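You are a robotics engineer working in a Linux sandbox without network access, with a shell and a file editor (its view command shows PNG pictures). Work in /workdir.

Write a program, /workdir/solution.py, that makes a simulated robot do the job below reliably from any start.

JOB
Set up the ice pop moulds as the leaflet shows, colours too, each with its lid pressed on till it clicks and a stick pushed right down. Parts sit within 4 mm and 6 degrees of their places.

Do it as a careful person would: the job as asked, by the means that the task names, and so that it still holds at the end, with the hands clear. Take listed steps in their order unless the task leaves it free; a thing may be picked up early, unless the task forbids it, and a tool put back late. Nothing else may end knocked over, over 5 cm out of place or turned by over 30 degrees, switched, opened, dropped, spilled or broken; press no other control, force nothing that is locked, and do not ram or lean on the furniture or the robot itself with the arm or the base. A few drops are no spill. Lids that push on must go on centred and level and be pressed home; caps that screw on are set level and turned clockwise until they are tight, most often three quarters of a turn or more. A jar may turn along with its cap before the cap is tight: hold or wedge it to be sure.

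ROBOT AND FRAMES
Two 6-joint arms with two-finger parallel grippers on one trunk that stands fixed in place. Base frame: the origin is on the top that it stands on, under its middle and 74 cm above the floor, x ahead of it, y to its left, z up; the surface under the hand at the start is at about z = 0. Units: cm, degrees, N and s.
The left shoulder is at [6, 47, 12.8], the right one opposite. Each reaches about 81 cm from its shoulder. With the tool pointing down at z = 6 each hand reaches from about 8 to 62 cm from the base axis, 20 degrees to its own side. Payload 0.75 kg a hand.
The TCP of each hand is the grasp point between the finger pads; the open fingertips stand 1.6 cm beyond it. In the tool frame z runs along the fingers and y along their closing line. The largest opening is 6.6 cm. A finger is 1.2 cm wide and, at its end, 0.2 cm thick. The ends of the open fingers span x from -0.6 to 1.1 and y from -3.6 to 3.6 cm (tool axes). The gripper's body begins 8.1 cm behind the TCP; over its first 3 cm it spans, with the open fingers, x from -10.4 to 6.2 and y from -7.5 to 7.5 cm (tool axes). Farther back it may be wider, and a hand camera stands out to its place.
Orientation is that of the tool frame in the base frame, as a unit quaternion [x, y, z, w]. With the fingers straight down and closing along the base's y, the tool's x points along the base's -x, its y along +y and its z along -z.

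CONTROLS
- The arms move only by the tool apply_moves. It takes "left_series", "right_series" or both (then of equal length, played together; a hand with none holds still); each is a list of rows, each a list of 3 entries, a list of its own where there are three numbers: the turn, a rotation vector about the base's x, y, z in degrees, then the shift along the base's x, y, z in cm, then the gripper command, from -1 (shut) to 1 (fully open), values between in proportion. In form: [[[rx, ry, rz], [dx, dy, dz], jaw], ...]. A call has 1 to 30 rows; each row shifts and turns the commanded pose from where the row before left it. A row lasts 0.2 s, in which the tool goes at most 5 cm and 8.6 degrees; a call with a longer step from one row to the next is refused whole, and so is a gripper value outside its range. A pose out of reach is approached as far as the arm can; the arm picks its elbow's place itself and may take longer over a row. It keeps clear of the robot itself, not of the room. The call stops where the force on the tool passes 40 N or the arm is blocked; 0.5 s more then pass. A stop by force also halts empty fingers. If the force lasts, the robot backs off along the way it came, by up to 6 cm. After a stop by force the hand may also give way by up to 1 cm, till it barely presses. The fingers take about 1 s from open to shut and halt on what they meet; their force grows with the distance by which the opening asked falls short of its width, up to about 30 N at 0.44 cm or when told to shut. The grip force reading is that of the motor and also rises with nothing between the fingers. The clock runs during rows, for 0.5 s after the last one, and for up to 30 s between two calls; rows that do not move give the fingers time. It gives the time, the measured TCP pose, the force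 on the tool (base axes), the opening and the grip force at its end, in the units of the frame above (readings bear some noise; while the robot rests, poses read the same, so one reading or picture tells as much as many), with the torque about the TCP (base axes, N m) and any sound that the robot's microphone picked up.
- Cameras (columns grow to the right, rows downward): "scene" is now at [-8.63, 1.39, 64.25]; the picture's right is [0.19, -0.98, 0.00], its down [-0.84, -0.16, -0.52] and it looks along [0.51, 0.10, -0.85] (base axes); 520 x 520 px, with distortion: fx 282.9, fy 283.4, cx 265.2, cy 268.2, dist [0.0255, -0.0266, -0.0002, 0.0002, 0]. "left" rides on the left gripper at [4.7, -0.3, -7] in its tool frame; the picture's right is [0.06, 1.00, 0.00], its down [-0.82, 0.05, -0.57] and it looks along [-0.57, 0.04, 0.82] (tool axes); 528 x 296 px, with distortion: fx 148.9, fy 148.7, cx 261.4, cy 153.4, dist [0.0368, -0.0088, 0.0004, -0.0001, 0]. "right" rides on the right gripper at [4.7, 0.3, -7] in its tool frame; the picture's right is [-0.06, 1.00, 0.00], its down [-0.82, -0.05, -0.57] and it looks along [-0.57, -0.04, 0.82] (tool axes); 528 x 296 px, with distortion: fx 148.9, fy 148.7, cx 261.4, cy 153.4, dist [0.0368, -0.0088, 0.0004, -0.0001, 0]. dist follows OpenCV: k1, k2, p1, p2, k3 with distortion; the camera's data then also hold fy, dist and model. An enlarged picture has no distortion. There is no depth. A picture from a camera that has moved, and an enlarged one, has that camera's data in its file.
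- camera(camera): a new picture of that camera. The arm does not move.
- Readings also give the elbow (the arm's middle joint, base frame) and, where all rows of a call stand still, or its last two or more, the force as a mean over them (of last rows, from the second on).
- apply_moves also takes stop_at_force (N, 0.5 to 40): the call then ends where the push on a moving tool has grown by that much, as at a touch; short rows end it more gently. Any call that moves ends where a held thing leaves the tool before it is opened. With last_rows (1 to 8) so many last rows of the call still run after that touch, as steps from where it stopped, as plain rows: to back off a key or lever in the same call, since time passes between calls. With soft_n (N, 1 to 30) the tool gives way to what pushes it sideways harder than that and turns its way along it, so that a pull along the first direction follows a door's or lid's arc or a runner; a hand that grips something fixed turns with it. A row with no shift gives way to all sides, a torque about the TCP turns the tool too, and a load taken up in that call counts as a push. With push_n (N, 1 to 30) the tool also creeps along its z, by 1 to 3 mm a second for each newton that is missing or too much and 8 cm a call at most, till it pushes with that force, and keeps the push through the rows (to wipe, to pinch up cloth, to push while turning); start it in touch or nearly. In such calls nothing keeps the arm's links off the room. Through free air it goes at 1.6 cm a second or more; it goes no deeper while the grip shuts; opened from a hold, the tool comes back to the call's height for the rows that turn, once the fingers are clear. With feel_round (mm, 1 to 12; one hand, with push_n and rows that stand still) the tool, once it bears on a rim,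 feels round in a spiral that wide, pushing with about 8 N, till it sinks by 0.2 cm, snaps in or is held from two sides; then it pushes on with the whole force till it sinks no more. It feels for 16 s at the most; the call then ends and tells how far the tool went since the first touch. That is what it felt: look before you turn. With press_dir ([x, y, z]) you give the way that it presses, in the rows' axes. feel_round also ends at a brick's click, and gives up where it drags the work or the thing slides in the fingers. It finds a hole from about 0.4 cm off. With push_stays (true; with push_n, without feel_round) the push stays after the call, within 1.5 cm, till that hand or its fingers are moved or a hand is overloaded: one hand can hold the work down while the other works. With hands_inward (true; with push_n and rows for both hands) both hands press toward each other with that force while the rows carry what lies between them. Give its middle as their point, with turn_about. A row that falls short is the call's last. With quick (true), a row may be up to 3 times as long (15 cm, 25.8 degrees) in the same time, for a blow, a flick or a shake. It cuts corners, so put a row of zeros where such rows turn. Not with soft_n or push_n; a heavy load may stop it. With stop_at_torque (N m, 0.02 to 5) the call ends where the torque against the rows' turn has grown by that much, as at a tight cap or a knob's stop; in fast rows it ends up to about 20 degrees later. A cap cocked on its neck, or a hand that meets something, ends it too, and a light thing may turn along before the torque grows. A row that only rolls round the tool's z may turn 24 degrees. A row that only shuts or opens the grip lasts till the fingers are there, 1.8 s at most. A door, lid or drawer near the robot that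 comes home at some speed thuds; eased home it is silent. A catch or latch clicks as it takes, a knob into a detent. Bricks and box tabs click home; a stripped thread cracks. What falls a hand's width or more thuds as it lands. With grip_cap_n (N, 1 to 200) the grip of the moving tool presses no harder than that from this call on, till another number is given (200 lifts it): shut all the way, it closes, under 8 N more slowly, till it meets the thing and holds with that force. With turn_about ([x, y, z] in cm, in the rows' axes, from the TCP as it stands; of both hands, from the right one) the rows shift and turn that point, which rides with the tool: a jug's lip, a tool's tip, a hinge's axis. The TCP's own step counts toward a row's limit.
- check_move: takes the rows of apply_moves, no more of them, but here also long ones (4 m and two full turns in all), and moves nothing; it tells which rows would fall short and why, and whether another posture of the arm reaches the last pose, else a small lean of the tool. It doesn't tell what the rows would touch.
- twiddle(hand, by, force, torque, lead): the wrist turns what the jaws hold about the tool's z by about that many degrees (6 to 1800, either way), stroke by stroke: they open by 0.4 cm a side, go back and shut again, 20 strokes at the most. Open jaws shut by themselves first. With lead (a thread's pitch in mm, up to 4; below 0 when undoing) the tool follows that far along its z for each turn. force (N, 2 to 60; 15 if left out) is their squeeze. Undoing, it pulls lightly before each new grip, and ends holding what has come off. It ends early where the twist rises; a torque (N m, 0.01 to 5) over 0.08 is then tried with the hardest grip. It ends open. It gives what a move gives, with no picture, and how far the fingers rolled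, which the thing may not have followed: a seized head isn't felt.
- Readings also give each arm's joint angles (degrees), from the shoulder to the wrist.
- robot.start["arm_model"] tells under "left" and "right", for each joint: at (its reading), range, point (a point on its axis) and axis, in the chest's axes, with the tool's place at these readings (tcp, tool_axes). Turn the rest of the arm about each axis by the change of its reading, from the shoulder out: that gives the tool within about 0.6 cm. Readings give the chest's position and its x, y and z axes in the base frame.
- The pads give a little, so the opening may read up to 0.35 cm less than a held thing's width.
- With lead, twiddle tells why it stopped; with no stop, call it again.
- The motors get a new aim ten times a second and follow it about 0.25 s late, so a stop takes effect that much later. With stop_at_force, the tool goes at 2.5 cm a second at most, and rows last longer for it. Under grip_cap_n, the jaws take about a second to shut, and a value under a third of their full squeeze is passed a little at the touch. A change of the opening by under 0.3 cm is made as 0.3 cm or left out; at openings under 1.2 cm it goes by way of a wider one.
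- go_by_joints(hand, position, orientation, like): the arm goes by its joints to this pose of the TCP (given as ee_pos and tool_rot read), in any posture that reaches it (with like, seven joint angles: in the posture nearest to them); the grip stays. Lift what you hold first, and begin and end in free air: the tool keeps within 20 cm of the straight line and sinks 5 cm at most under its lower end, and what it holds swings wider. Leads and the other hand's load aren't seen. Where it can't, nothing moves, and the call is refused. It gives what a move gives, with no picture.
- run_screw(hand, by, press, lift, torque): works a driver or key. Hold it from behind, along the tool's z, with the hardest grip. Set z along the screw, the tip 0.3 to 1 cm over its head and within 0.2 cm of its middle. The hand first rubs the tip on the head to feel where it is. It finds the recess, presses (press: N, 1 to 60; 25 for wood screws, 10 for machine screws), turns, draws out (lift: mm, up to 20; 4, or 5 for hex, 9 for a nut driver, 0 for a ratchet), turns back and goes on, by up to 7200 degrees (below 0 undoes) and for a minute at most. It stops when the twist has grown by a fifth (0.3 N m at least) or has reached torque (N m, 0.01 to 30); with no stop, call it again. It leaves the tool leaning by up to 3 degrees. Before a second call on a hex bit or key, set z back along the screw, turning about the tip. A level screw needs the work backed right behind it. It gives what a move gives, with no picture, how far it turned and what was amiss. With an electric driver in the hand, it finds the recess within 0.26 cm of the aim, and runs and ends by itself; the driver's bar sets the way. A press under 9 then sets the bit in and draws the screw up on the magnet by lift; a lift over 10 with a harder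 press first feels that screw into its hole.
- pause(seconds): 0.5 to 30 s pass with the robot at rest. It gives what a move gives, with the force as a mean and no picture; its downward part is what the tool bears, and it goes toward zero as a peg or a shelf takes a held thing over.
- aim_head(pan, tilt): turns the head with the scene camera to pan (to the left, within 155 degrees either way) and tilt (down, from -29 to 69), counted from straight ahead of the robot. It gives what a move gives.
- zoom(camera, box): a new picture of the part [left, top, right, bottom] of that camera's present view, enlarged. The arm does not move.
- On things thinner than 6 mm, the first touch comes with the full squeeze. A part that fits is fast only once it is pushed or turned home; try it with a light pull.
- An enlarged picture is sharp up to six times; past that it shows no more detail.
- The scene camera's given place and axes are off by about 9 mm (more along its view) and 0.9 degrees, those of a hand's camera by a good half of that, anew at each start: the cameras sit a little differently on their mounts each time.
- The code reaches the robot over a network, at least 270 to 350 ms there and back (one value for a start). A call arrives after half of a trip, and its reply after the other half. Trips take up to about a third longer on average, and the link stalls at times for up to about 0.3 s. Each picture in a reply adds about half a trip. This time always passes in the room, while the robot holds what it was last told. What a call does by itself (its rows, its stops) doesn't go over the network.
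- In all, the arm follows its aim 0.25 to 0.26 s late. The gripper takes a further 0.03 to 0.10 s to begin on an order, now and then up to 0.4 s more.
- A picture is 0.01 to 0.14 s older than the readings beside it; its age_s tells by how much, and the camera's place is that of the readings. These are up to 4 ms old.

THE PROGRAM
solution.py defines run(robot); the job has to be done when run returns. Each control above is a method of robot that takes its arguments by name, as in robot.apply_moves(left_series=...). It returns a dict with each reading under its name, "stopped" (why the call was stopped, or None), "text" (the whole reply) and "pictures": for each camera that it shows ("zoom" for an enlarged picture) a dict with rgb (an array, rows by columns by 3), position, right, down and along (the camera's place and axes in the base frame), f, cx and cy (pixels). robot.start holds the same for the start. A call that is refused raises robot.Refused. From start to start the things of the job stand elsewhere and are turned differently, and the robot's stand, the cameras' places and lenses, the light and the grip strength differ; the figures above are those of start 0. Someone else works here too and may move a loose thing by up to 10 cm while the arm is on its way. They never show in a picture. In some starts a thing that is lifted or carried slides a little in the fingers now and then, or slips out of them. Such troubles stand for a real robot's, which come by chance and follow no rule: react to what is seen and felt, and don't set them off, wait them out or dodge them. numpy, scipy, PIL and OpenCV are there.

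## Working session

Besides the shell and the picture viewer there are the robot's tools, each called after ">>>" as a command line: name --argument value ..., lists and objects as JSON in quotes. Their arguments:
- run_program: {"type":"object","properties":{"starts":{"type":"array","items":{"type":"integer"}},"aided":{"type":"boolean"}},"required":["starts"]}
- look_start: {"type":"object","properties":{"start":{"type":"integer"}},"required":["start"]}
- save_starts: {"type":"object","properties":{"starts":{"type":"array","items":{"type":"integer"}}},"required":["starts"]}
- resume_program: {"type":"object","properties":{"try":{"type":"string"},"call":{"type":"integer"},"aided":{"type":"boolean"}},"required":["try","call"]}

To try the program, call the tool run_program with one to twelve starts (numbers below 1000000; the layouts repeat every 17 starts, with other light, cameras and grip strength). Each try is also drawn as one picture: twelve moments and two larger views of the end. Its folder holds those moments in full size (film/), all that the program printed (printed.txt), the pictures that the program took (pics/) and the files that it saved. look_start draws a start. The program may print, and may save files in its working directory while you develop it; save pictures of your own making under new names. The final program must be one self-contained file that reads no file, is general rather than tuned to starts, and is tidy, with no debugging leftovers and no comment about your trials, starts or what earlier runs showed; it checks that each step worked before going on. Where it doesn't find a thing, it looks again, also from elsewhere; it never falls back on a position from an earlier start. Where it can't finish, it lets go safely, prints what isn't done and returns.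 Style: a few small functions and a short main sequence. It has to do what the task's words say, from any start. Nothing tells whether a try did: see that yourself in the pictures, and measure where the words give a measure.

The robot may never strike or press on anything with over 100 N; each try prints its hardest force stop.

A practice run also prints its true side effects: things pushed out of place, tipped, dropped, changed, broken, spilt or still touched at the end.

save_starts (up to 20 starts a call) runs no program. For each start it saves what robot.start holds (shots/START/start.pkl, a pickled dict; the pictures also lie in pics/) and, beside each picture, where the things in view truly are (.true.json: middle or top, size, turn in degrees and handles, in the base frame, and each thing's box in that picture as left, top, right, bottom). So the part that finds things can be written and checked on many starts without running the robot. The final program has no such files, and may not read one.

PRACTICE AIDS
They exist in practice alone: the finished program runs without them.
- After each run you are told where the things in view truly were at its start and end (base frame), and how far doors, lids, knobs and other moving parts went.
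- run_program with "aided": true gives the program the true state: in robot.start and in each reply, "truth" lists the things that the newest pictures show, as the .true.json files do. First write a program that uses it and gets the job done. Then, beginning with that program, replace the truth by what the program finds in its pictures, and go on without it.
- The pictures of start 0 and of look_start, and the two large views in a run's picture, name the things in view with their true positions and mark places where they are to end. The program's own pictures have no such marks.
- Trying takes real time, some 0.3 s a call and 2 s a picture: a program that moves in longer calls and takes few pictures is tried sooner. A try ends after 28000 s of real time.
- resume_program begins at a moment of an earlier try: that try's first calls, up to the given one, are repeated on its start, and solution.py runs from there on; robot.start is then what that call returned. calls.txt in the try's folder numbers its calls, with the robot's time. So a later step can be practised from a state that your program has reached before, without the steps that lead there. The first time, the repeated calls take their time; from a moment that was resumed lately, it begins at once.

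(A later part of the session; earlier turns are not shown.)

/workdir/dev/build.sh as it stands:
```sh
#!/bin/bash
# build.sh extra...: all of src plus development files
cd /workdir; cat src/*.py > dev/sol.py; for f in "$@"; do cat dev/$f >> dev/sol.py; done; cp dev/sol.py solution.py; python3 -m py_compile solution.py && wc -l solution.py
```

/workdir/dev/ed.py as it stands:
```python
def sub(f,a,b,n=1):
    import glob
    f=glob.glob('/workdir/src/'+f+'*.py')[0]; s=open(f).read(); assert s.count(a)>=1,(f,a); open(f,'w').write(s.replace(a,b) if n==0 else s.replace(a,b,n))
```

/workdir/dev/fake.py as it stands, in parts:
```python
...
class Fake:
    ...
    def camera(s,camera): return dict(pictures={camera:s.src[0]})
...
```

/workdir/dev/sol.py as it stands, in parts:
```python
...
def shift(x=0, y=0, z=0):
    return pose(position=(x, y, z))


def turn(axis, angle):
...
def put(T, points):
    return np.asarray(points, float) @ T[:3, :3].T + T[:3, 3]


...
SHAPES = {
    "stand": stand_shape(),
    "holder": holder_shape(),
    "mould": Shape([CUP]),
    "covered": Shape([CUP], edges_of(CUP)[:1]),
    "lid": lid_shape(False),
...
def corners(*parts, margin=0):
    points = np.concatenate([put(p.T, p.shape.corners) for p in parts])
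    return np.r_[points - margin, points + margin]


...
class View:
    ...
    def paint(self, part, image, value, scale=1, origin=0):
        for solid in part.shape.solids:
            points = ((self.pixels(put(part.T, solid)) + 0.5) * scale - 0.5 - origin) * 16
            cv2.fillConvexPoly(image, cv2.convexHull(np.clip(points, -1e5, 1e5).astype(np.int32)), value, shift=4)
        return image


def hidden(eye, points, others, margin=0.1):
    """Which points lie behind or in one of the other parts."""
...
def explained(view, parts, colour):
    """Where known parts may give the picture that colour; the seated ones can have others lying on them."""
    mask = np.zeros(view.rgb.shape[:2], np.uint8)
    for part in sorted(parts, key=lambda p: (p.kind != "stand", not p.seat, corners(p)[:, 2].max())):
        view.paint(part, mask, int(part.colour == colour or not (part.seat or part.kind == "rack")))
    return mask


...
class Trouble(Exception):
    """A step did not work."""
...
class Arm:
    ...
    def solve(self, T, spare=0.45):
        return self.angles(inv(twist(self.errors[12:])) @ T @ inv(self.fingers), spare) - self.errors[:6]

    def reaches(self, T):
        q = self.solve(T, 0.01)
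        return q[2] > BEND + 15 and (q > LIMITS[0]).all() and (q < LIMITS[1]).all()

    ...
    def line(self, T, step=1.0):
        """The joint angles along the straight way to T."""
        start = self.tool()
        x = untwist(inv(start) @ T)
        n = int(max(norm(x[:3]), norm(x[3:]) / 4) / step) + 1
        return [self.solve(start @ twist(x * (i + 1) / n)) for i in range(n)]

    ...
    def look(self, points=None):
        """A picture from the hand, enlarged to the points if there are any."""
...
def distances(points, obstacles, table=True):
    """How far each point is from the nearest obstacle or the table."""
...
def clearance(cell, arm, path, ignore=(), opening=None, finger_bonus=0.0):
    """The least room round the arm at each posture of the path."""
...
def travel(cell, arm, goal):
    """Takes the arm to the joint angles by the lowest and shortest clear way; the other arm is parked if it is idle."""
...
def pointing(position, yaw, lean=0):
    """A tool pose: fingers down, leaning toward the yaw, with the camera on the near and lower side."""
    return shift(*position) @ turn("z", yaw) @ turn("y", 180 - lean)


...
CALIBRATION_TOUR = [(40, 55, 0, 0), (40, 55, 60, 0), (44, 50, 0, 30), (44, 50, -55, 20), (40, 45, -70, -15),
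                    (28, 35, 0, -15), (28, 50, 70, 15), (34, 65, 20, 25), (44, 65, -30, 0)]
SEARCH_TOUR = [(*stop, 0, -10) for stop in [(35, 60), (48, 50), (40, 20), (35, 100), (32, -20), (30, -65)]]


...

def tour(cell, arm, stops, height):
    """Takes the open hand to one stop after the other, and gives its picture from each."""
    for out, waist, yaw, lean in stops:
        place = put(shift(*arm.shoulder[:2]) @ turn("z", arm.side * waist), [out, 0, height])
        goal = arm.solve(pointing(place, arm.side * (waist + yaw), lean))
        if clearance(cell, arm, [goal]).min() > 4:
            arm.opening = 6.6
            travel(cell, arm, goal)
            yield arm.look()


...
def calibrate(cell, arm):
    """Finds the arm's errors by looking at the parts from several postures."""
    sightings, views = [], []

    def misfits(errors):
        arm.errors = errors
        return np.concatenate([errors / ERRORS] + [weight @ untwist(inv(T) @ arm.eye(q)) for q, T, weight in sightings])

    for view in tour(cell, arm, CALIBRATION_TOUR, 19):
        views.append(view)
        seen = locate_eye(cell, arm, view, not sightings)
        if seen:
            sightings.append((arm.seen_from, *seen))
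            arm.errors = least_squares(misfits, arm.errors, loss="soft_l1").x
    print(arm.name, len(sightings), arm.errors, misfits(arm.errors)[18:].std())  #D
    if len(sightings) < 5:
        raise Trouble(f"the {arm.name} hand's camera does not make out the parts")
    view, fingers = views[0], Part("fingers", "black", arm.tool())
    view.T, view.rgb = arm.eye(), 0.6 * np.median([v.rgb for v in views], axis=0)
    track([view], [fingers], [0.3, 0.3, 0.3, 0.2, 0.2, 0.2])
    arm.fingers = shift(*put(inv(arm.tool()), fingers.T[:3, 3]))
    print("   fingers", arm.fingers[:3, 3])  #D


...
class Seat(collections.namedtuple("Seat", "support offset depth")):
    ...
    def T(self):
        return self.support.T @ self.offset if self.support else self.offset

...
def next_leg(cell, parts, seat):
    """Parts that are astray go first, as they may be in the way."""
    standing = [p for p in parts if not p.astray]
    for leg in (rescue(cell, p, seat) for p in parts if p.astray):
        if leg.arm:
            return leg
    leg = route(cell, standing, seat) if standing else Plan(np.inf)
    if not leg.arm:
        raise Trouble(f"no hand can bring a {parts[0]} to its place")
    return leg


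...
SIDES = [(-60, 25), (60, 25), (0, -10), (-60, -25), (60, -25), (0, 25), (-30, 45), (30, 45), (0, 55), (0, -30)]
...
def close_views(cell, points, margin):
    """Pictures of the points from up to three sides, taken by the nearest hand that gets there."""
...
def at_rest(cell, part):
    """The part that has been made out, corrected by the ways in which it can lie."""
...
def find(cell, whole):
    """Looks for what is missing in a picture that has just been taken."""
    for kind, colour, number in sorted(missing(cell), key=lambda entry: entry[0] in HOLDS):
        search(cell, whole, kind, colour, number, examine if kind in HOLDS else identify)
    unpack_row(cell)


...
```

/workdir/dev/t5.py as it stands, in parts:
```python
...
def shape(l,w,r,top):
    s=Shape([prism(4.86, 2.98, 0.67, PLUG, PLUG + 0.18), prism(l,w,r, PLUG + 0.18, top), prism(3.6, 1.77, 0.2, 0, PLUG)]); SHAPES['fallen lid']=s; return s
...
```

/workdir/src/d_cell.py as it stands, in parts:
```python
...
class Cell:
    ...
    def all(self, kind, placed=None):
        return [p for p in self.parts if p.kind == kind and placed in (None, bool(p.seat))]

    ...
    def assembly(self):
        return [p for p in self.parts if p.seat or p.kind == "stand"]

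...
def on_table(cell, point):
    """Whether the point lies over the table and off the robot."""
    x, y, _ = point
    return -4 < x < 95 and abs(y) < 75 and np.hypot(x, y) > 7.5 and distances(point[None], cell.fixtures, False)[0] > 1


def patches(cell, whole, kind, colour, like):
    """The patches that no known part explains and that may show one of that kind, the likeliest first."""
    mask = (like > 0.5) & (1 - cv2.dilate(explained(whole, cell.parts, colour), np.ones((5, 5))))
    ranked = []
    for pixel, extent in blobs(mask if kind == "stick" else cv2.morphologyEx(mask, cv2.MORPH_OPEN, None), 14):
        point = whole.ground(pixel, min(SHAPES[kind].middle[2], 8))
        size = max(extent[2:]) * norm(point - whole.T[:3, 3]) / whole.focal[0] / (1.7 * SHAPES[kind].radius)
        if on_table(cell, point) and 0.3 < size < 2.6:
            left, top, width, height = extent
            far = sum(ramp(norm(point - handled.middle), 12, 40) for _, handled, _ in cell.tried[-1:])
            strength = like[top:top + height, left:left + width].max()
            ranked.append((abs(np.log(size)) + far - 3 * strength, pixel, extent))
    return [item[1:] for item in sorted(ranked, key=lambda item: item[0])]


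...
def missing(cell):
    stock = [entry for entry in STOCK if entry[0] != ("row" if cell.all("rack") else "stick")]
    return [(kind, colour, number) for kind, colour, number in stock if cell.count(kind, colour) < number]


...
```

```bash
cd /workdir; cat src/i_*.py; cat dev/dbg.py dev/e7.py dev/cand.py dev/rp.py
```

```text
# ---------------------------------------------------------------- finding what has gone astray

ANY_WAY = Rotation.random(2400, random_state=0).as_matrix()
SIDES = [(-60, 25), (60, 25), (0, -10), (-60, -25), (60, -25), (0, 25), (-30, 45), (30, 45), (0, 55), (0, -30)]
Verdict = collections.namedtuple("Verdict", "score share part")


def close_views(cell, points, margin):
    """Pictures of the points from up to three sides, taken by the nearest hand that gets there."""
    distance = max(14, 1.7 * margin)
    back = shift(distance / 2 - 9, 0, -distance)
    for arm in sorted(cell.arms, key=lambda arm: norm(points[0] - arm.shoulder)):
        x, y, _ = points[0] - arm.shoulder
        poses = [pointing(points[0], np.degrees(np.arctan2(y, x)) + yaw, lean) @ back for yaw, lean in SIDES]
        goals = [arm.solve(T) for T in poses if arm.reaches(T)]
        goals, views = [q for q in goals if clearance(cell, arm, [q], opening=6.6)[0] > 2][:3], []
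        for goal in goals if len(goals) > 1 else ():
            arm.opening = 6.6
            travel(cell, arm, goal)
            views.append(arm.look((points[:, None] + margin * np.r_[np.eye(3), -np.eye(3)]).reshape(-1, 3)))
        if views:
            return views
    return []


def silhouettes(cell, views, guesses, radius):
    """The guesses, each shifted to where the pictures show its silhouette best, the best first."""
    middle = guesses[0].middle
    sums, weights, totals = 0.02 * middle, 0.02 * np.eye(3), 0
    for view in views:
        eye = view.T[:3, 3]
        scores, pixels = scan(view, guesses, radius * view.focal[0] / norm(middle - eye), cell.parts)
        rays = view.rays(pixels)
        across = (np.eye(3) - rays[:, :, None] * rays[:, None]) * ramp(scores, 0, 200)[:, None, None]
        sums, weights, totals = sums + across @ eye, weights + across, totals + scores
    middles = np.linalg.solve(weights, sums[..., None])[..., 0]
    return [centred(guesses[i], middles[i]) for i in np.argsort(-totals)]


def judge(cell, views, part, sigma, reaches):
    """Fits the part to all pictures; gives how much of its outline they then bear out, that share, and the part."""
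    part = part.at(fit(views, [part], shift(*part.middle), sigma, reaches, cell.parts).motion @ part.T)
    fits = [fit([view], [part], shift(*part.middle), [0.1] * 3 + [0.7] * 3, (4, 3), cell.parts) for view in views]
    count, visible = sum(f.count for f in fits), sum(f.visible for f in fits)
    sunk = max(0, -distances(corners(part), [p for p in cell.parts if p.kind == "rack"] * (not part.depth)).min() - 0.3)
    return Verdict(count * (count / (visible + 1)) ** 2 * np.exp(-sunk), count / (visible + 1), part)


def rough_poses(cell, views, kind, colour, point, radius):
    """The poses near the point in which the part's silhouette fits best, and those in a free seat there."""
    shape = SHAPES["fallen lid" if kind == "lid" else kind]
    for rotations, within in ((ANY_WAY[:300], radius), (ANY_WAY, 2.5)):
        guesses = [centred(Part(kind, colour, pose(R), shape), point) for R in rotations]
        guesses = silhouettes(cell, views, guesses, within)[:16]
        point = np.median([p.middle for p in guesses[:5]], axis=0)
    for seat in seats(cell, kind):
        if not occupant(cell, kind, seat) and norm(put(seat.T, shape.middle)[:2] - point[:2]) < 4:
            heights = np.arange(0, seat.depth, 1.5)
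            guesses += [Part(kind, colour, shift(z=z) @ seat.T, shape, seat.depth) for z in heights]
    return guesses


def make_out(cell, views, kind, colour, point, radius):
    """The part near the point in whatever pose the pictures show; None if they show none."""
    guesses = rough_poses(cell, views, kind, colour, point, radius)
    verdicts = [judge(cell, views, p, [0.5] * 3 + [3 if p.depth else 8] * 3, (14, 9, 5, 4)) for p in guesses]
    best = [v.part for v in sorted(verdicts, key=lambda v: -v.score)[:3]]
    turned = [centred(p.at(p.T @ T), p.middle) for p in best for T in (np.eye(4), turn("x", 180))]
    verdicts = [judge(cell, views, p, [0.3] * 3 + [4] * 3, (9, 5, 4)) for p in turned]
    score, share, part = max(verdicts, key=lambda v: v.score)
    print("   made out", part, round(score), round(share, 2), part.middle, part.T[:3, 2], part.depth)  #D
    known = any(norm(p.middle - part.middle) < 1.5 for p in cell.all(kind))
    return at_rest(cell, part) if score > 40 and share > 0.6 and not known else None


def at_rest(cell, part):
    """The part that has been made out, corrected by the ways in which it can lie."""
    kind = part.kind
    if kind == "stick" and part.T[2, 2] < 0:
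        part = centred(part.at(part.T @ turn("x", 180)), part.middle)
    depths = [s.depth for s in seats(cell, kind) if part.stands and norm((s.T - part.T)[:2, 3]) < 1.5]
    part.depth = max(depths, default=0)
    if kind == "stick" and part.T[2, 2] > 0.97 and not part.depth:  # only the rack holds it upright
        part.T[2, 3] = RACK_FLOOR
    if kind == "stick" and not part.stands:  # it rests on a face or on an edge
        part.T = part.T @ turn("z", 45 - (np.degrees(np.arctan2(part.T[2, 0], part.T[2, 1])) + 45) % 90)
    if kind != "stick" and part.T[2, 2] > 0.99 and part.T[2, 3] < 0.3:
        return Part(kind, part.colour, upright(part.T))
    part.shape, part.astray = SHAPES[kind], True
    return part


def trace(cell, kind, colour, point_at):
    """The part at which a line, given as its point at each height, comes down; looked at from close by."""
    line = np.array([point_at(z) for z in np.arange(14, 0, -0.5)])
    line = line[np.argmax(distances(line, cell.parts) < 2):]
    views = close_views(cell, line, SHAPES[kind].radius + 2)
    return make_out(cell, views, kind, colour, line[0], norm(line[0] - line[-1]) + 3) if views else None


def examine(cell, whole, kind, colour, pixel, _):
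    """The part that shows at the pixel, however it lies and on whatever; or None."""
    return trace(cell, kind, colour, functools.partial(whole.ground, pixel))


def look_below(cell, lost):
    """Looks for a part, if it is missing, under the place where it was last known to be."""
    if any(entry[:2] == (lost.kind, lost.colour) for entry in missing(cell)):
        part = trace(cell, lost.kind, lost.colour, lambda z: [*lost.middle[:2], z])
        cell.parts += [part] if part else []


def find(cell, whole):
    """Looks for what is missing in a picture that has just been taken."""
    for kind, colour, number in sorted(missing(cell), key=lambda entry: entry[0] in HOLDS):
        search(cell, whole, kind, colour, number, examine if kind in HOLDS else identify)
    unpack_row(cell)


def look_around(cell):
    """Searches from elsewhere, with the head turned and with the hands' cameras, for what has not been found."""
    pan, tilt = cell.readings["head pan, tilt"]
    for aside in (30, -30) if missing(cell) else ():
        cell.robot.aim_head(pan=pan + aside, tilt=tilt)
        try:
            find(cell, cell.scene())
        finally:
            cell.robot.aim_head(pan=pan, tilt=tilt)
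            cell.scene()
    views = (view for arm in cell.arms for view in tour(cell, arm, SEARCH_TOUR, 24))
    while missing(cell) and (view := next(views, None)):
        find(cell, view)


def follow_rack(cell, rack):
    """Finds the rack again by its sticks; while a stick is missing, any slot is taken to hold one."""
    sticks = {min(RACK_SLOTS, key=lambda x: norm(put(rack.T, [x, 0, 0]) - p.T[:3, 3])): p for p in racked(cell)}
    cell.parts = [p for p in cell.parts if p not in racked(cell)]
    row = sticks and Part("row", "wood", rack.T, row_shape(sticks))
    if row and not still_there(cell, row, 0.7):
        follow_group(cell, row, [rack], 6 * len(sticks) - 6)
    for x in RACK_SLOTS if len(sticks) + len(cell.all("stick")) < 6 else list(sticks):
        cell.parts.append(sticks.get(x, Part("stick", "wood", None)))
        cell.parts[-1].T = rack.T @ shift(x, 0, RACK_FLOOR)


def take_stock(cell):
    """Follows the stand and the rack, forgets the loose parts that are not where they were, and looks for them."""
    follow_assembly(cell)
    for rack in cell.all("rack") if len(cell.all("stick", True)) < 6 else ():
        follow_rack(cell, rack)
    cell.parts = [p for p in cell.parts if p.kind not in HOLDS or p.seat or still_there(cell, p)]
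    find(cell, cell.overview)
    for _, part, _ in cell.tried[-1:]:
        look_below(cell, part)
    look_around(cell)


# ---------------------------------------------------------------- after a mishap

def resting_place(cell, arm):
    """Where the held part is best put down: where it stood, else upright at a free spot, else lying there."""
    part = arm.held
    options = [] if part.home is None else [(0, part.home)]
    ways = [(4, np.eye(4))] * (part.kind != "stick") + [(8, turn("y", a) @ arm.grip) for a in (140, 180, 220)]
    for (cost, way), yaw, spot in itertools.product(ways, range(0, 360, 45), free_spots(cell, part)):
        laid = centred(part.at(turn("z", yaw) @ way), spot.T[:3, 3])
        height = -corners(laid)[:, 2].min()
        options.append((cost + height, shift(z=height) @ laid.T))
    if not options:
        raise Trouble(f"there is no room to put the {part} down")
    return min(options, key=lambda option: option[0] + awkwardness(cell, arm, None, option[1] @ inv(arm.grip), 0, 4))[1]


def empty_hand(cell, arm):
    """Puts down what the hand still holds, and takes the hand clear."""
    if arm.held:
        arm.rise(3)
        cell.add(arm.held)
        set_down(cell, arm, resting_place(cell, arm))
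    elif arm.opening == 0:
        release(arm)
    if arm.other.held and not arm.parked:
        arm.move(arm.tool() @ shift(z=-5))
    elif arm.tool()[2, 3] < 16:
        arm.rise(16 - arm.tool()[2, 3])


def recover(cell):
    for arm in sorted(cell.arms, key=lambda arm: bool(arm.held)):
        empty_hand(cell, arm)
    take_stock(cell)


def persist(step, cell, *arguments):
    """Does a step, starting afresh after each mishap."""
    cell.tried = []
    for attempt in range(10):
        try:
            if attempt:
                recover(cell)
            return step(cell, *arguments)
        except cell.mishaps as trouble:
            print(f"Trying again: {trouble}.")
            if not isinstance(trouble, Trouble): import traceback; print("   ", traceback.format_exc())  #D
    raise Trouble("a step has gone wrong too often")


# ---------------------------------------------------------------- the job

def read_leaflet(cell):
    """The colours of the back row and of the front row, each from left to right."""
    for arm in cell.arms:
        park(cell, arm)
    sheet, rows = cell.one("leaflet").T @ SHEET, []
    for left in (0.5, 10.3):
        x, y = np.meshgrid(np.arange(left, left + 9.5, 0.1), np.arange(0.5, 7.5, 0.1))
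        points = put(sheet, np.stack([x, y, 0 * x], -1))
        view = cell.zoom(cell.overview, points.reshape(-1, 3))
        panel = cv2.remap(view.rgb, view.pixels(points).astype(np.float32), None, cv2.INTER_LINEAR)
        strength = (1 - panel.min(2) / (panel.max(2) + 1)) ** 6
        weights = {c: (likeness(panel, c) * strength).sum(0) for c in COLOURS}
        print({c: (round(float(w.sum()), 1), int(gaussian_filter1d(w, 4).argmax())) for c, w in weights.items()})  #D
        if min(w.sum() for w in weights.values()) < 2:
            raise Trouble("the leaflet cannot be read")
        rows.append(sorted(COLOURS, key=lambda c: gaussian_filter1d(weights[c], 4).argmax()))
    return rows


def mount(cell, kind, colour, seat):
    """Fills the seat with a part of that kind and colour."""
    parts = [p for p in cell.all(kind, False) if p.colour == colour]
    for _ in range(4):
        if occupant(cell, kind, seat):
            return
        if not parts:
            raise Trouble(f"no {colour} {kind} is to be seen")
        leg = next_leg(cell, parts, seat)
        carry(cell, leg)
        parts = [leg.part]
    raise Trouble(f"the {colour} {kind} gets no nearer to its place")


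def mount_all(cell, kind, colours, places, arm):
    """Fills the seats, those farthest from the arm first."""
    for colour, seat in sorted(zip(colours, places), key=lambda pair: -norm(pair[1].T[:3, 3] - arm.shoulder)):
        persist(mount, cell, kind, colour, seat)


def assemble(cell, rows):
    left, right = cell.arms
    persist(mount, cell, "holder", "blue", *seats(cell, "holder"))
    slots = seats(cell, "mould")[::-1 if cell.one("holder").T[1, 0] > 0 else 1]
    mount_all(cell, "mould", rows[0], slots[:3], left)
    mount_all(cell, "mould", rows[1], slots[3:], left)
    mount_all(cell, "lid", ["white"] * 6, seats(cell, "lid"), right)
    mount_all(cell, "stick", ["wood"] * 6, seats(cell, "stick"), right)


def review(cell):
    """Looks the work over with the hands clear; tells whether all sticks are still in it."""
    take_stock(cell)
    gone = [p for p in cell.all("stick", True) if not still_there(cell, p)]
    for stick in gone:
        cell.forget(stick)
    return not gone


def prepare(cell):
    """Finds the parts, calibrates the arms and gives the colours that the leaflet asks for."""
    clear_view(cell)
    survey(cell)
    for arm in cell.arms[::-1]:
        persist(calibrate, cell, arm)
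    if missing(cell):
        persist(take_stock, cell)
    cell.one("stand")
    return persist(read_leaflet, cell)


def withdraw(cell):
    """Lets go, takes the hands clear and says what is not done."""
    for step, arm in itertools.product((empty_hand, park), cell.arms):
        with contextlib.suppress(*cell.mishaps):
            step(cell, arm)
    lacking = {kind: (1 if kind == "holder" else 6) - len(cell.all(kind, True)) for kind in HOLDS}
    left = [f"{number} {kind}(s) still to be put in place" for kind, number in lacking.items() if number > 0]
    print(f"Not done: {', '.join(left)}." if left else "Done: six moulds stand in the holder with lids and sticks.")


def run(robot):
    cell = Cell(robot)
    try:
        rows = prepare(cell)
        for _ in range(2):
            assemble(cell, rows)
            if review(cell):
                break
    except cell.mishaps as trouble:
        print(f"Giving up: {trouble}.")
    finally:
        withdraw(cell)
# ---------------------------------------------------------------- development only
import pickle, time, os
np.set_printoptions(precision=2, suppress=True, linewidth=200)
class Spy:
    def __init__(s, robot):
        s.r, s.start, s.Refused, s.log, s.tag, s.state, s.n = robot, robot.start, robot.Refused, [], '', robot.start, 0; s.moves=[]
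    def __getattr__(s, name):
        def call(**kw):
            z = getattr(s.r, name)(**kw); s.n += 1
            if 'time' in z: s.state = z
            if name=='apply_moves' and ('heard' in z['text'] or z['stopped']): print('   !! c',s.n,(z['stopped'] or '')[:110],z.get('heard'))
            if name=='apply_moves':
                a='left' if 'left_series' in kw else 'right'; s.moves.append(dict(n=s.n,arm=a,opt={k:v for k,v in kw.items() if 'series' not in k},rows=len(kw[a+'_series']),sum=np.sum([r[1] for r in kw[a+'_series']],0),stopped=z['stopped'],heard=z.get('heard'),truth=z.get('truth'),**{k:z[a+'_'+k] for k in ('ee_pos','force','grip_width','joint angles')}))
            if z.get('truth'): s.truth = z['truth']
            if name in ('camera', 'zoom'):
                s.log.append(dict(n=s.n, tag=s.tag, cam=kw['camera'], box=kw.get('box'), pic=list(z['pictures'].values())[0], truth=z.get('truth'),
                    state={k: v for k, v in s.state.items() if k not in ('pictures', 'text', 'truth', 'arm_model')}))
            return z
        return call
    def save(s): pickle.dump(s.log, open('log.pkl', 'wb')); pickle.dump(s.moves,open('moves.pkl','wb')); pickle.dump(FITS, open('fits.pkl','wb')); pickle.dump(CK, open('ck.pkl','wb'))
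def draw(view, parts, others=(), sc=1, col=(0,255,255)):
    im = cv2.resize(np.clip(view.rgb,0,255).astype(np.uint8), None, fx=sc, fy=sc, interpolation=cv2.INTER_CUBIC)
    for p in parts:
        for x, y in outline(view, p, others, 150)[1]:
            cv2.circle(im, (int(round(((x+.5)*sc-.5)*16)), int(round(((y+.5)*sc-.5)*16))), 10, col, -1, cv2.LINE_AA, 4)
    return im
def draw_fit(view, parts, others=(), sc=1, reach=5, im=None):
    if im is None: im = cv2.resize(np.clip(view.rgb,0,255).astype(np.uint8), None, fx=sc, fy=sc, interpolation=cv2.INTER_CUBIC)
    def dot(p,c): cv2.circle(im, (int(round(((p[0]+.5)*sc-.5)*16)), int(round(((p[1]+.5)*sc-.5)*16))), 14, c, -1, cv2.LINE_AA, 4)
    for p in parts:
        P,u,d=outline(view,p,others,140)
        if not len(P): continue
        o,w,fr=find_edges(view,u,d,p.colour,reach); w=(w*(abs(o)<1.6)).max(1)
        for i in range(len(u)): dot(u[i],(0,255,255) if w[i]>.7 else (255,255,255) if w[i]>.3 else (255,0,255) if fr[i] else (90,90,90))
    return im
def crop(im,view,parts,sc,size):
    u=np.concatenate([view.pixels(put(p.T,p.shape.corners)) for p in parts]); c=(u.min(0)+u.max(0))/2*sc
    return cv2.getRectSubPix(im,(size,size),(float(c[0]),float(c[1])))
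FITS={}
_init=View.__init__
def _vinit(v,picture,gains,camera=None):
    _init(v,picture,gains,camera); v.gains=gains; v.n=DBG['robot'].n if DBG['robot'] else 0
View.__init__=_vinit
_fit=fit; DBG=dict(on=False,n=0,tag='',robot=None)
_track=track
def track(views,parts,sigma,others=(),pivot=None,least=.55):
    before=[p.T.copy() for p in parts]; pv=(parts[0].T if pivot is None else pivot).copy(); shares=[]
    global fit
    def spy(*a,**k):
        r=_fit(*a,**k); shares.append((r.share if r.count>=20 else 0,r.count)); return r
    fit=spy
    try: ok=_track(views,parts,sigma,others,pivot,least)
    finally: fit=_fit
    if DBG['robot']:
        x=untwist(inv(pv)@parts[0].T@inv(before[0])@pv); oth=[o for o in others if o not in parts]; sh,n=max(shares); DBG['n']+=1
        ims=[draw_fit(v,parts,oth+list(parts),1) for v in views]; ims=[cv2.resize(i,None,fx=296/i.shape[0],fy=296/i.shape[0],interpolation=cv2.INTER_AREA) for i in ims]; im=np.hstack(ims)
        cv2.putText(im,f"{DBG['n']} c{DBG['robot'].n} {parts[0].kind} {sh:.2f} {n:.0f}",(3,14),0,.5,(255,255,0),1); cv2.imwrite(f"f{DBG['n']:03d}.jpg",im[:,:,::-1],[1,88])
        d=lambda p,T=None:(p.kind,p.colour,(p.T if T is None else T).copy())
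        FITS[DBG['n']]=dict(views=[(v.n,v.T.copy(),v.gains) for v in views],parts=[d(p,T) for p,T in zip(parts,before)],pivot=pv,sigma=sigma,others=[d(o) for o in oth],share=sh,count=n,ok=ok,least=least,tag=DBG['robot'].tag)
        print(f"   fit#{DBG['n']} c{DBG['robot'].n} {parts[0].kind}x{len(parts)} {'ok' if ok else 'FAILED'} {sh:.2f} n {n:.0f} tries {len(shares)}",x)
    return ok
def start_debug(robot):
    robot=Spy(robot); DBG['robot']=robot; return robot
def tell_truth(robot,kind,near=None):
    ts=[t for t in vars(robot).get('truth',[]) if kind in t['name']]
    if near is not None: ts=sorted(ts,key=lambda t:norm(np.array(t['centre'])-near))[:1]
    for t in ts: print('   TRUTH',t['name'],t['centre'],t['yaw'],t.get('tilt'))
_print=print; _dbg=[]; CK={}
def print(*a,**k):
    if DBG['robot'] is None: return _print(*a,**k)
    if not _dbg: _dbg.append(open('dbg.txt','w'))
    _print(*a,file=_dbg[0],flush=True,**k)
    if a and isinstance(a[0],str) and a[0].startswith(('Trying','TROUBLE','Giving','Not done','Done')): _print(f"c{DBG['robot'].n}",*a)
def checkpoint(cell):
    ix=lambda p: None if p is None or p not in cell.parts else cell.parts.index(p)
    return dict(parts=[(p.kind,p.colour,p.T.copy(),p.shape is SHAPES['covered'],p.seat and (ix(p.seat.support),p.seat.offset,p.seat.depth),p.depth,p.astray) for p in cell.parts],
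        arms=[{k:copy.deepcopy(getattr(a,k)) for k in ('shoulder','mount','errors','play','opening','aim','fingers','seen_from')} for a in cell.arms],
        lens=[dict(size=a.lens.size,focal=a.lens.focal,centre=a.lens.centre,dist=a.lens.dist) for a in cell.arms],
        gains=cell.gains,scene_error=cell.scene_error,overview={k:getattr(cell.overview,k) for k in ('size','focal','centre','dist','T','read','camera')},rows=DBG.get('rows'))
def restore(robot,ck):
    cell=Cell.__new__(Cell); cell.mishaps=(Trouble,getattr(robot,'Refused',Trouble),ValueError,cv2.error); cell.robot,cell.readings,cell.heard,cell.tried=robot,robot.start,'',[]
    cell.gains,cell.scene_error=ck['gains'],ck['scene_error']; cell.overview=View.__new__(View); cell.overview.__dict__.update(ck['overview'])
    cell.parts=[Part(*p[:3]) for p in ck['parts']]
    for p,c in zip(cell.parts,ck['parts']):
        if c[3]: p.shape=SHAPES['covered']
        if c[4]: p.seat=Seat(cell.parts[c[4][0]],*c[4][1:])
        p.depth=c[5] if len(c)>5 else 0; p.astray=len(c)>6 and c[6]
    cell.arms=[]
    for name,d,l in zip(('left','right'),ck['arms'],ck['lens']):
        a=Arm.__new__(Arm); a.__dict__.update(d); a.cell,a.name,a.side,a.held,a.grip,a.grasp=cell,name,1 if name=='right' else -1,None,None,None
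        a.lens=View.__new__(View); a.lens.__dict__.update(l,camera=name); cell.arms.append(a)
    cell.fixtures=[Part("pole","black",np.eye(4))]+[Part("foot","black",shift(*arm.shoulder[:2])) for arm in cell.arms]
    DBG['rows']=ck['rows']; return cell
_carry=carry
def carry(cell,leg):
    r=DBG['robot']
    if r: r.tag=leg.part.kind; print('CARRY',leg.part,'c',r.n,'t',cell.readings['time']); CK[r.n]=checkpoint(cell)
    return _carry(cell,leg)
_recover=recover
def recover(cell,*a):
    r=DBG['robot']; DBG['rec']=DBG.get('rec',0)+1; r.tag='recover'
    for n in ('left','right'): cell.picture(n)
    if DBG['rec']>DBG.get('maxrec',14): raise KeyboardInterrupt
    try: _recover(cell,*a)
    finally:
        cv2.imwrite(f"stock{DBG['rec']}.jpg",draw(cell.overview,cell.parts,cell.parts,2)[:,:,::-1]); print('   stock',dict(collections.Counter(p.kind for p in cell.parts)),'missing',missing(cell))

_make_out=make_out; MADE=[]
def make_out(cell,views,kind,colour,point,radius):
    r=DBG['robot']; t=time.process_time(); p=_make_out(cell,views,kind,colour,point,radius)
    if r:
        MADE.append(dict(views=[(v.n,v.T.copy(),v.gains) for v in views],kind=kind,colour=colour,point=point,radius=radius,ck=checkpoint(cell),found=p and p.T.copy()))
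        pickle.dump(MADE,open('made.pkl','wb'))
        ims=[cv2.resize(draw_fit(v,[p] if p else [],cell.parts,1),None,fx=296/v.rgb.shape[0],fy=296/v.rgb.shape[0]) for v in views]; im=np.hstack(ims)
        cv2.putText(im,f"m{len(MADE)} c{r.n} {kind}",(3,14),0,.5,(255,255,0),1); cv2.imwrite(f"m{len(MADE):02d}.jpg",im[:,:,::-1],[1,88])
        print('   MADE',len(MADE),'c',r.n,p and (p.middle,p.T[:3,2],round(heading(p.T)),p.astray,p.depth),'cpu',round(time.process_time()-t,1)); tell_truth(r,{'stick':'pop stick','mould':colour}.get(kind,kind),p.middle if p else point)
    return p
BLOB=None
_prepare=prepare; _survey=survey; _calibrate=calibrate; _run=run; _Cell=Cell
def survey(cell):
    r=DBG['robot']
    if r: r.tag='survey'
    _survey(cell)
    if r:
        for p in cell.parts: print(p,p.T[:3,3],round(heading(p.T),1))
        cv2.imwrite('survey.png',draw(cell.overview,cell.parts,cell.parts,2)[:,:,::-1]); r.tag='cal'
def prepare(cell):
    if BLOB: return DBG['rows']
    DBG['rows']=_prepare(cell); print(DBG['rows']); return DBG['rows']
def run(robot):
    global Cell
    robot=start_debug(robot); t0=time.process_time()
    if BLOB:
        import base64; cell=restore(robot,pickle.loads(base64.b64decode(BLOB))); Cell=lambda robot: cell
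    try: _run(robot)
    except KeyboardInterrupt: print('TROUBLE too many recoveries')
    except Exception:
        import traceback; print('  ',traceback.format_exc()); print('TROUBLE',traceback.format_exc()[-300:])
    finally: print('cpu',time.process_time()-t0); robot.save()
from rp import *
import glob
class R: start={}
for f in sorted(glob.glob('/workdir/runs/*/made.pkl')):
    run=os.path.dirname(f); MM=pickle.load(open(f,'rb')); L=pickle.load(open(run+'/log.pkl','rb')); seen=set()
    for i,M in enumerate(MM):
        ls=[l for l in L if l['cam']=='scene' and l['box'] is None and l['n']<M['views'][0][0]]
        if not ls or (ls[-1]['n'],M['kind']) in seen: continue
        l=ls[-1]; seen.add((l['n'],M['kind']))
        try: cell=restore(R,M['ck'])
        except Exception as e: continue
        w=View(l['pic'],cell.gains['scene'],'scene'); w.T=w.T@cell.scene_error
        fo=[m['found'] for m in MM[i:] if m['found'] is not None and m['kind']==M['kind']]
        tgt=put(fo[0],SHAPES[M['kind']].middle) if fo else None
        like=evidence(w,M['kind'],M['colour']); c=patches(cell,w,M['kind'],M['colour'],like)
        out=[]
        for px,ext in c[:6]:
            hit=tgt is not None and norm(w.pixels(tgt)-px)<16
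            out.append(('*' if hit else '')+str(w.ground(px,1)[:2].round().astype(int).tolist()))
        print(run[-12:],l['n'],M['kind'],None if tgt is None else tgt.round().tolist(),len(c),' '.join(out))
import sys; sys.path.insert(0,'/workdir/dev')
from sol import *
import sol
from show import mont
def load(run):
    L={l['n']:l for l in pickle.load(open(f'/workdir/runs/{run}/log.pkl','rb'))}
    F=pickle.load(open(f'/workdir/runs/{run}/fits.pkl','rb')); out={}
    for k,f in F.items():
        views=[]
        for n,T,g in f['views']:
            v=View(L[n]['pic'],g); v.T=T; v.cam=L[n]['cam']; v.truth=L[n]['truth']; views.append(v)
        out[k]=dict(f,views=views,parts=[Part(*p) for p in f['parts']],others=[Part(*p) for p in f['others']],k=k,run=run)
    return out
def redo(f,sigma=None,least=None):
    parts=[Part(p.kind,p.colour,p.T) for p in f['parts']]; others=[Part(p.kind,p.colour,p.T) for p in f['others']]
    sol._track(f['views'],parts,f['sigma'] if sigma is None else sigma,others,f['pivot'],0 if least is None else least)
    r=sol._fit(f['views'],parts,f['pivot'],[1e-4]*6,[int(2*min(f['views'][0].focal[0],700)/300+2)],others)
    return r,parts,others
def pic(f,r,moved,others,sc=1,i=0):
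    im=draw_fit(f['views'][i],moved,others+moved,sc); cv2.putText(im,f"{f['run'][9:]}:{f['k']} {r.share:.2f} {r.count:.0f}",(3,14),0,.5,(255,255,0),1); return im
exec(open('/workdir/dev/df.py').read())
```

```bash
cd /workdir; ls runs/037_start526 | grep -v '^f[0-9]\|^m[0-9]'; grep -v "fit#" runs/037_start526/dbg.txt | head -80; cat dev/ed.py dev/df.py dev/resume.py
```

```text
calls.txt
ck.pkl
dbg.txt
film
film.png
fits.pkl
log.pkl
made.pkl
moves.pkl
pics
printed.txt
solution.py
stock1.jpg
stock2.jpg
stock3.jpg
stock4.jpg
stock5.jpg
stock6.jpg
stock7.jpg
stock8.jpg
stock9.jpg
survey.png
blue holder [ 54.76 -22.05   0.  ] 119.4
white leaflet [59.05 15.15  0.  ] -87.4
steel stand [23.05 -3.42  0.  ] -7.0
pink mould [20.2  17.07  0.  ] -18.3
pink mould [31.17 22.37  0.  ] 7.0
green mould [42.8   8.96  0.  ] 87.6
green mould [29.73 14.03  0.  ] -17.8
yellow mould [ 36.15 -15.21   0.  ] -3.4
yellow mould [32.9   8.08  0.  ] 159.4
white lid [ 25.36 -37.95   0.  ] 142.0
white lid [ 28.55 -47.28   0.  ] 116.7
white lid [ 38.83 -38.76   0.  ] 105.1
white lid [ 34.84 -29.05   0.  ] 71.4
white lid [ 38.75 -64.09   0.  ] 41.2
brown rack [ 50.38 -48.37   0.  ] 98.6
wood stick [ 51.65 -56.78   0.6 ] 98.6
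wood stick [ 51.15 -53.41   0.6 ] 98.6
wood stick [ 50.64 -50.05   0.6 ] 98.6
wood stick [ 50.13 -46.69   0.6 ] 98.6
wood stick [ 49.62 -43.33   0.6 ] 98.6
wood stick [ 49.11 -39.97   0.6 ] 98.6
right 9 [-0.86 -0.18 -0.28  1.07  2.7   1.5   0.1   0.2   0.94 -0.25 -0.07 -0.03 -0.11 -0.63  0.12  0.12  0.36 -0.32] 0.369929825278212
   fingers [ 0.26  0.02 -0.11]
left 9 [ 1.06 -0.03 -0.05 -0.66 -2.02  0.52  0.02 -0.3   0.43 -0.12  0.08  0.05 -0.32 -0.44  0.03 -0.01  0.03 -0.09] 0.21725686349416332
   fingers [ 0.33  0.05 -0.06]
   group steel stand [ 0.02  0.01 -0.01 -0.   -0.    0.06]
   still there wood row 0.82 260
   still there blue holder 0.97 260
   still there pink mould 1.0 197
   still there pink mould 1.0 198
   still there green mould 1.0 184
   still there green mould 1.0 187
   still there yellow mould 1.0 162
   still there yellow mould 1.0 178
   still there white lid 1.0 107
   still there white lid 1.0 102
   still there white lid 1.0 101
   still there white lid 0.94 109
   still there white lid 0.86 98
   still there wood stick 0.94 128
   still there wood stick 0.96 126
   still there wood stick 0.94 125
   still there wood stick 0.95 124
   still there wood stick 0.95 124
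   still there wood stick 0.93 123
   made out white lid 8 0.25 [62.88 36.06  8.37] [ 0.63 -0.64 -0.44] 0
   MADE 1 c 95 None cpu 7.5
   made out white lid 14 0.34 [63.48 36.06  9.13] [-0.25 -0.95  0.16] 0
   MADE 2 c 101 None cpu 6.5
   made out white lid 0 0.26 [ 9.15 58.13 -2.63] [-0.04  0.96  0.28] 0
   MADE 3 c 115 None cpu 8.6
   made out white lid 3 0.18 [47.02 61.27  3.09] [-0.93 -0.32  0.16] 0
   MADE 4 c 121 None cpu 7.6
   made out white lid 7 0.26 [52.76 58.86  2.96] [ 0.43 -0.88 -0.21] 0
   MADE 5 c 127 None cpu 6.8
   made out white lid 10 0.32 [55.95 58.29  3.14] [-0.26  0.93  0.27] 0
   MADE 6 c 133 None cpu 7.6
   made out white lid 6 0.25 [51.38 59.4   3.59] [ 0.41 -0.89 -0.21] 0
   MADE 7 c 139 None cpu 7.8
   made out white lid 2 0.15 [25.79 61.65  5.25] [-0.89 -0.45  0.11] 0
   MADE 8 c 152 None cpu 9.0
   made out white lid 8 0.29 [72.81 -4.3   1.45] [ 0.35  0.92 -0.19] 0
   MADE 9 c 162 None cpu 9.6
   made out white lid 6 0.27 [65.96 37.02 11.71] [ 0.51 -0.82 -0.27] 0
   MADE 10 c 170 None cpu 8.2
   made out white lid 9 0.27 [64.1  37.55  6.13] [ 0.5  -0.79 -0.34] 0
   MADE 11 c 176 None cpu 7.2
   made out white lid 8 0.26 [63.13 37.32  4.95] [ 0.5  -0.8  -0.34] 0
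   MADE 12 c 182 None cpu 9.0
   made out white lid 10 0.31 [59.65 35.19  0.91] [ 0.23 -0.71 -0.67] 0
   MADE 13 c 188 None cpu 8.3
   made out white lid 0 0.02 [ 35.1  -42.97   1.44] [-0.98  0.08 -0.2 ] 0
   MADE 14 c 199 None cpu 10.1
   made out white lid 0 0.02 [ 25.95 -63.37   1.51] [ 0.99 -0.12 -0.09] 0
   MADE 15 c 208 None cpu 11.9
   made out white lid 0 0.03 [ 24.99 -60.99   1.87] [-0.98  0.2   0.08] 0
   MADE 16 c 215 None cpu 11.2
   made out white lid 0 0.06 [ 27.09 -58.19   1.79] [-0.63  0.77 -0.01] 0
   MADE 17 c 222 None cpu 11.4
   made out white lid 0 0.01 [ 22.75 -57.41   1.69] [ 1.   -0.09 -0.02] 0
def sub(f,a,b,n=1):
    import glob
    f=glob.glob('/workdir/src/'+f+'*.py')[0]; s=open(f).read(); assert s.count(a)>=1,(f,a); open(f,'w').write(s.replace(a,b) if n==0 else s.replace(a,b,n))
def dimfit(kind,make,x0,items,sig=FLAT,iters=6,prior=.3):
    """items: (view,part,others)"""
    x=np.array(x0,float)
    for it in range(iters):
        SHAPES[kind]=make(x); H=np.eye(len(x))/prior**2; b=-(x-x0)/prior**2; sh=[]
        for k,(v,p,others) in enumerate(items):
            p=p.at(p.T); m,s,c,_=fit([v],[p],p.T,sig,(7,4,3),others); p=p.at(m@p.T); items[k]=(v,p,others); sh.append(s)
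            # points with their edge index and fraction
            P,u,d=outline(v,p,others); o,f,_=find_edges(v,u,d,p.colour,4); P,u,d,o=P[f],u[f],d[f],o[f]
            Q=put(inv(p.T),P); E=p.shape.edges; A,B=E[:,0],E[:,1]
            t=np.clip(((Q[:,None]-A)*(B-A)).sum(-1)/((B-A)**2).sum(-1),0,1); dist=norm(Q[:,None]-A-t[...,None]*(B-A),axis=-1); i=dist.argmin(1); t=t[np.arange(len(Q)),i][:,None]
            J=[]
            for j in range(len(x)):
                E2=make(x+1e-3*np.eye(len(x))[j]).edges; J.append(((v.pixels(put(p.T,E2[i,0]*(1-t)+E2[i,1]*t))-u)*d).sum(1)*1e3)
            for j in range(6):
                J.append(((v.pixels(put(p.T@twist(np.eye(6)[j]*1e-3),Q))-u)*d).sum(1)*1e3)
            J=np.array(J).T; w=1/(1+(o/1.5)**2)**2/4; n=len(x)
            M=J.T*w@J; M[n:,n:]+=np.diag((np.array(sig)+1e-4)**-2.); r=J.T*w@o
            K=M[:n,n:]@inv(M[n:,n:]); H+=M[:n,:n]-K@M[n:,:n]; b+=r[:n]-K@r[n:]
        x+=np.linalg.solve(H,b); print(x.round(3),np.mean(sh).round(3),np.min(sh).round(2))
    SHAPES[kind]=make(x); return x
import sys,pickle,base64,glob
run=glob.glob('/workdir/runs/'+sys.argv[1].replace('_','_start'))[0]; ck=pickle.load(open(run+'/ck.pkl','rb')); n=int(sys.argv[2])
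s=open('/workdir/dev/sol.py').read().replace('BLOB=None','BLOB=%r'%base64.b64encode(pickle.dumps(ck[n])).decode())
open('/workdir/solution.py','w').write(s); print(run,n)
```

View /workdir/runs/037_start526/survey.png

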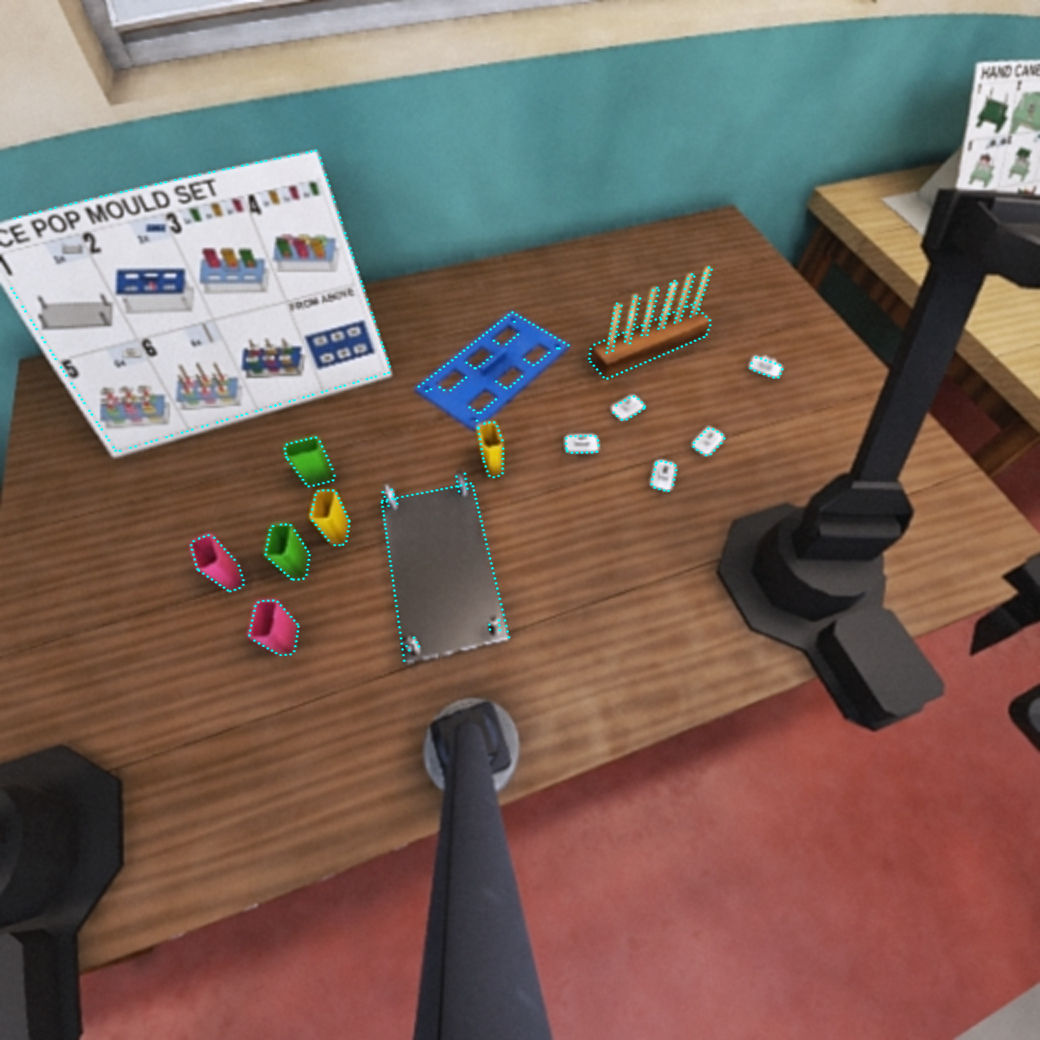

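```bash
cd /workdir/dev; cat > p.py <<'EOF'
from ed import sub
sub('c_', '''    """Where known parts may give the picture that colour; the seated ones can have others lying on them."""
    mask = np.zeros(view.rgb.shape[:2], np.uint8)
    for part in sorted(parts, key=lambda p: (p.kind != "stand", not p.seat, corners(p)[:, 2].max())):
        view.paint(part, mask, int(part.colour == colour or not (part.seat or part.kind == "rack")))
''', '''    """Where known parts may give the picture that colour; some of them can have others lying on them."""
    mask = np.zeros(view.rgb.shape[:2], np.uint8)
    for part in sorted(parts, key=lambda p: (p.kind != "stand", not p.seat, corners(p)[:, 2].max())):
        bears = part.seat or part.kind == "rack" or (part.kind, colour) == ("stand", "blue")
        view.paint(part, mask, int(part.colour == colour or not bears))
''')
sub('d_', '''def patches(cell''', '''def in_sight(cell, whole, point):
    """Whether the point is near enough to the camera, and does not show against the leaflet's edge."""
    eye = whole.T[:3, 3]
    near = whole.camera == "scene" or norm(point - eye) < 36
    return near and not hidden(eye, point[None], cell.all("leaflet"), 1.5)[0]


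def patches(cell''')
sub('d_', "if on_table(cell, point) and 0.3 < size < 2.6:", "if 0.3 < size < 2.6 and on_table(cell, point) and in_sight(cell, whole, point):")
sub('f_', '''SEARCH_TOUR = [(*stop, 0, -10) for stop in [(35, 60), (48, 50), (40, 20), (35, 100), (32, -20), (30, -65)]]
''', '')
sub('f_', '''def tour(cell, arm, stops, height):
    """Takes the open hand to one stop after the other, and gives its picture from each."""
    for out, waist, yaw, lean in stops:
        place = put(shift(*arm.shoulder[:2]) @ turn("z", arm.side * waist), [out, 0, height])
''', '''def tour(cell, arm):
    """Takes the open hand to one stop of the tour after the other, and gives its picture from each."""
    for out, waist, yaw, lean in CALIBRATION_TOUR:
        place = put(shift(*arm.shoulder[:2]) @ turn("z", arm.side * waist), [out, 0, 19])
''')
sub('f_', "tour(cell, arm, CALIBRATION_TOUR, 19)", "tour(cell, arm)")
sub('g_', '''    if not leg.arm:
        raise Trouble(f"no hand can bring''', '''    if not leg.arm:
        cell.parts = [p for p in cell.parts if not (p in parts and p.astray)]  # they may have been misjudged
        raise Trouble(f"no hand can bring''')
sub('i_', '''def close_views(cell, points, margin):
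    """Pictures of the points from up to three sides, taken by the nearest hand that gets there."""
    distance = max(14, 1.7 * margin)
    back = shift(distance / 2 - 9, 0, -distance)
    for arm in sorted(cell.arms, key=lambda arm: norm(points[0] - arm.shoulder)):
        x, y, _ = points[0] - arm.shoulder
        poses = [pointing(points[0], np.degrees(np.arctan2(y, x)) + yaw, lean) @ back for yaw, lean in SIDES]
        goals = [arm.solve(T) for T in poses if arm.reaches(T)]
        goals, views = [q for q in goals if clearance(cell, arm, [q], opening=6.6)[0] > 2][:3], []
        for goal in goals if len(goals) > 1 else ():
            arm.opening = 6.6
            travel(cell, arm, goal)
            views.append(arm.look((points[:, None] + margin * np.r_[np.eye(3), -np.eye(3)]).reshape(-1, 3)))
        if views:
            return views
    return []
''', '''def circle(cell, point, distance):
    """Takes the nearest hand that gets there to up to three sides of the point; gives its arm at each."""
    back = shift(distance / 2 - 9, 0, -distance)
    for arm in sorted(cell.arms, key=lambda arm: norm(point - arm.shoulder)):
        x, y, _ = point - arm.shoulder
        poses = [pointing(point, np.degrees(np.arctan2(y, x)) + yaw, lean) @ back for yaw, lean in SIDES]
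        goals = [arm.solve(T) for T in poses if arm.reaches(T)]
        goals = [q for q in goals if clearance(cell, arm, [q], opening=6.6)[0] > 2][:3]
        if len(goals) > 1:
            for goal in goals:
                arm.opening = 6.6
                travel(cell, arm, goal)
                yield arm
            return
''')
sub('i_', '''    views = close_views(cell, line, SHAPES[kind].radius + 2)
''', '''    margin = SHAPES[kind].radius + 2
    space = (line[:, None] + margin * np.r_[np.eye(3), -np.eye(3)]).reshape(-1, 3)
    views = [arm.look(space) for arm in circle(cell, line[0], max(14, 1.7 * margin))]
''')
sub('i_', '''    known = any(norm(p.middle - part.middle) < 1.5 for p in cell.all(kind))
    return at_rest(cell, part) if score > 40 and share > 0.6 and not known else None
''', '''    known = any(norm(p.middle - part.middle) < 1.5 for p in cell.all(kind))
    borne = distances(np.r_[corners(part), [part.middle]], cell.parts).min() < (3 if kind == "holder" else 1.2)
    return at_rest(cell, part) if score > 40 and share > 0.6 and borne and not known else None
''')
sub('i_', '''def look_around(cell):''', '''def search_spots(cell):
    """Places all over the table, first those round which most is hidden from the scene camera."""
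    spots = [spot for spot in np.mgrid[14:60:15, -63:64:18, 1:2].reshape(3, -1).T if on_table(cell, spot)]
    area, screens = np.mgrid[-8:9:2, -8:9:2, 0:1].reshape(3, -1).T, cell.fixtures[1:] + cell.assembly()
    return sorted(spots, key=lambda spot: -hidden(cell.overview.T[:3, 3], spot + area, screens).sum())


def look_around(cell):''')
sub('i_', '''    views = (view for arm in cell.arms for view in tour(cell, arm, SEARCH_TOUR, 24))
    while missing(cell) and (view := next(views, None)):
        find(cell, view)
''', '''    stops = (arm for spot in search_spots(cell) for arm in itertools.islice(circle(cell, spot, 20), 1))
    while missing(cell) and (arm := next(stops, None)):
        find(cell, arm.look())
''')
EOF
python3 p.py; ./build.sh dbg.py e7.py; grep "made out" ../runs/037_start526/dbg.txt | awk '$6>0.55' | head; ls ../runs/*/made.pkl | wc -l; ls ../runs/037_start526/m*.jpg | tail -2; grep -n "MADE.*array" ../runs/037_start526/dbg.txt
```

```text
1976 solution.py
   made out white lid 45 0.78 [16.03 49.52  4.11] [-0.71 -0.7  -0.1 ] 0
   made out white lid 48 0.73 [15.84 49.44  4.21] [-0.72 -0.62 -0.3 ] 0
38
../runs/037_start526/m94.jpg
../runs/037_start526/m95.jpg
448:   MADE 81 c 1125 (array([16.03, 49.52,  4.11]), array([-0.71, -0.7 , -0.1 ]), -57, True, 0) cpu 10.4
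492:   MADE 95 c 1271 (array([15.84, 49.44,  4.21]), array([-0.72, -0.62, -0.3 ]), -77, True, 0) cpu 7.9
```

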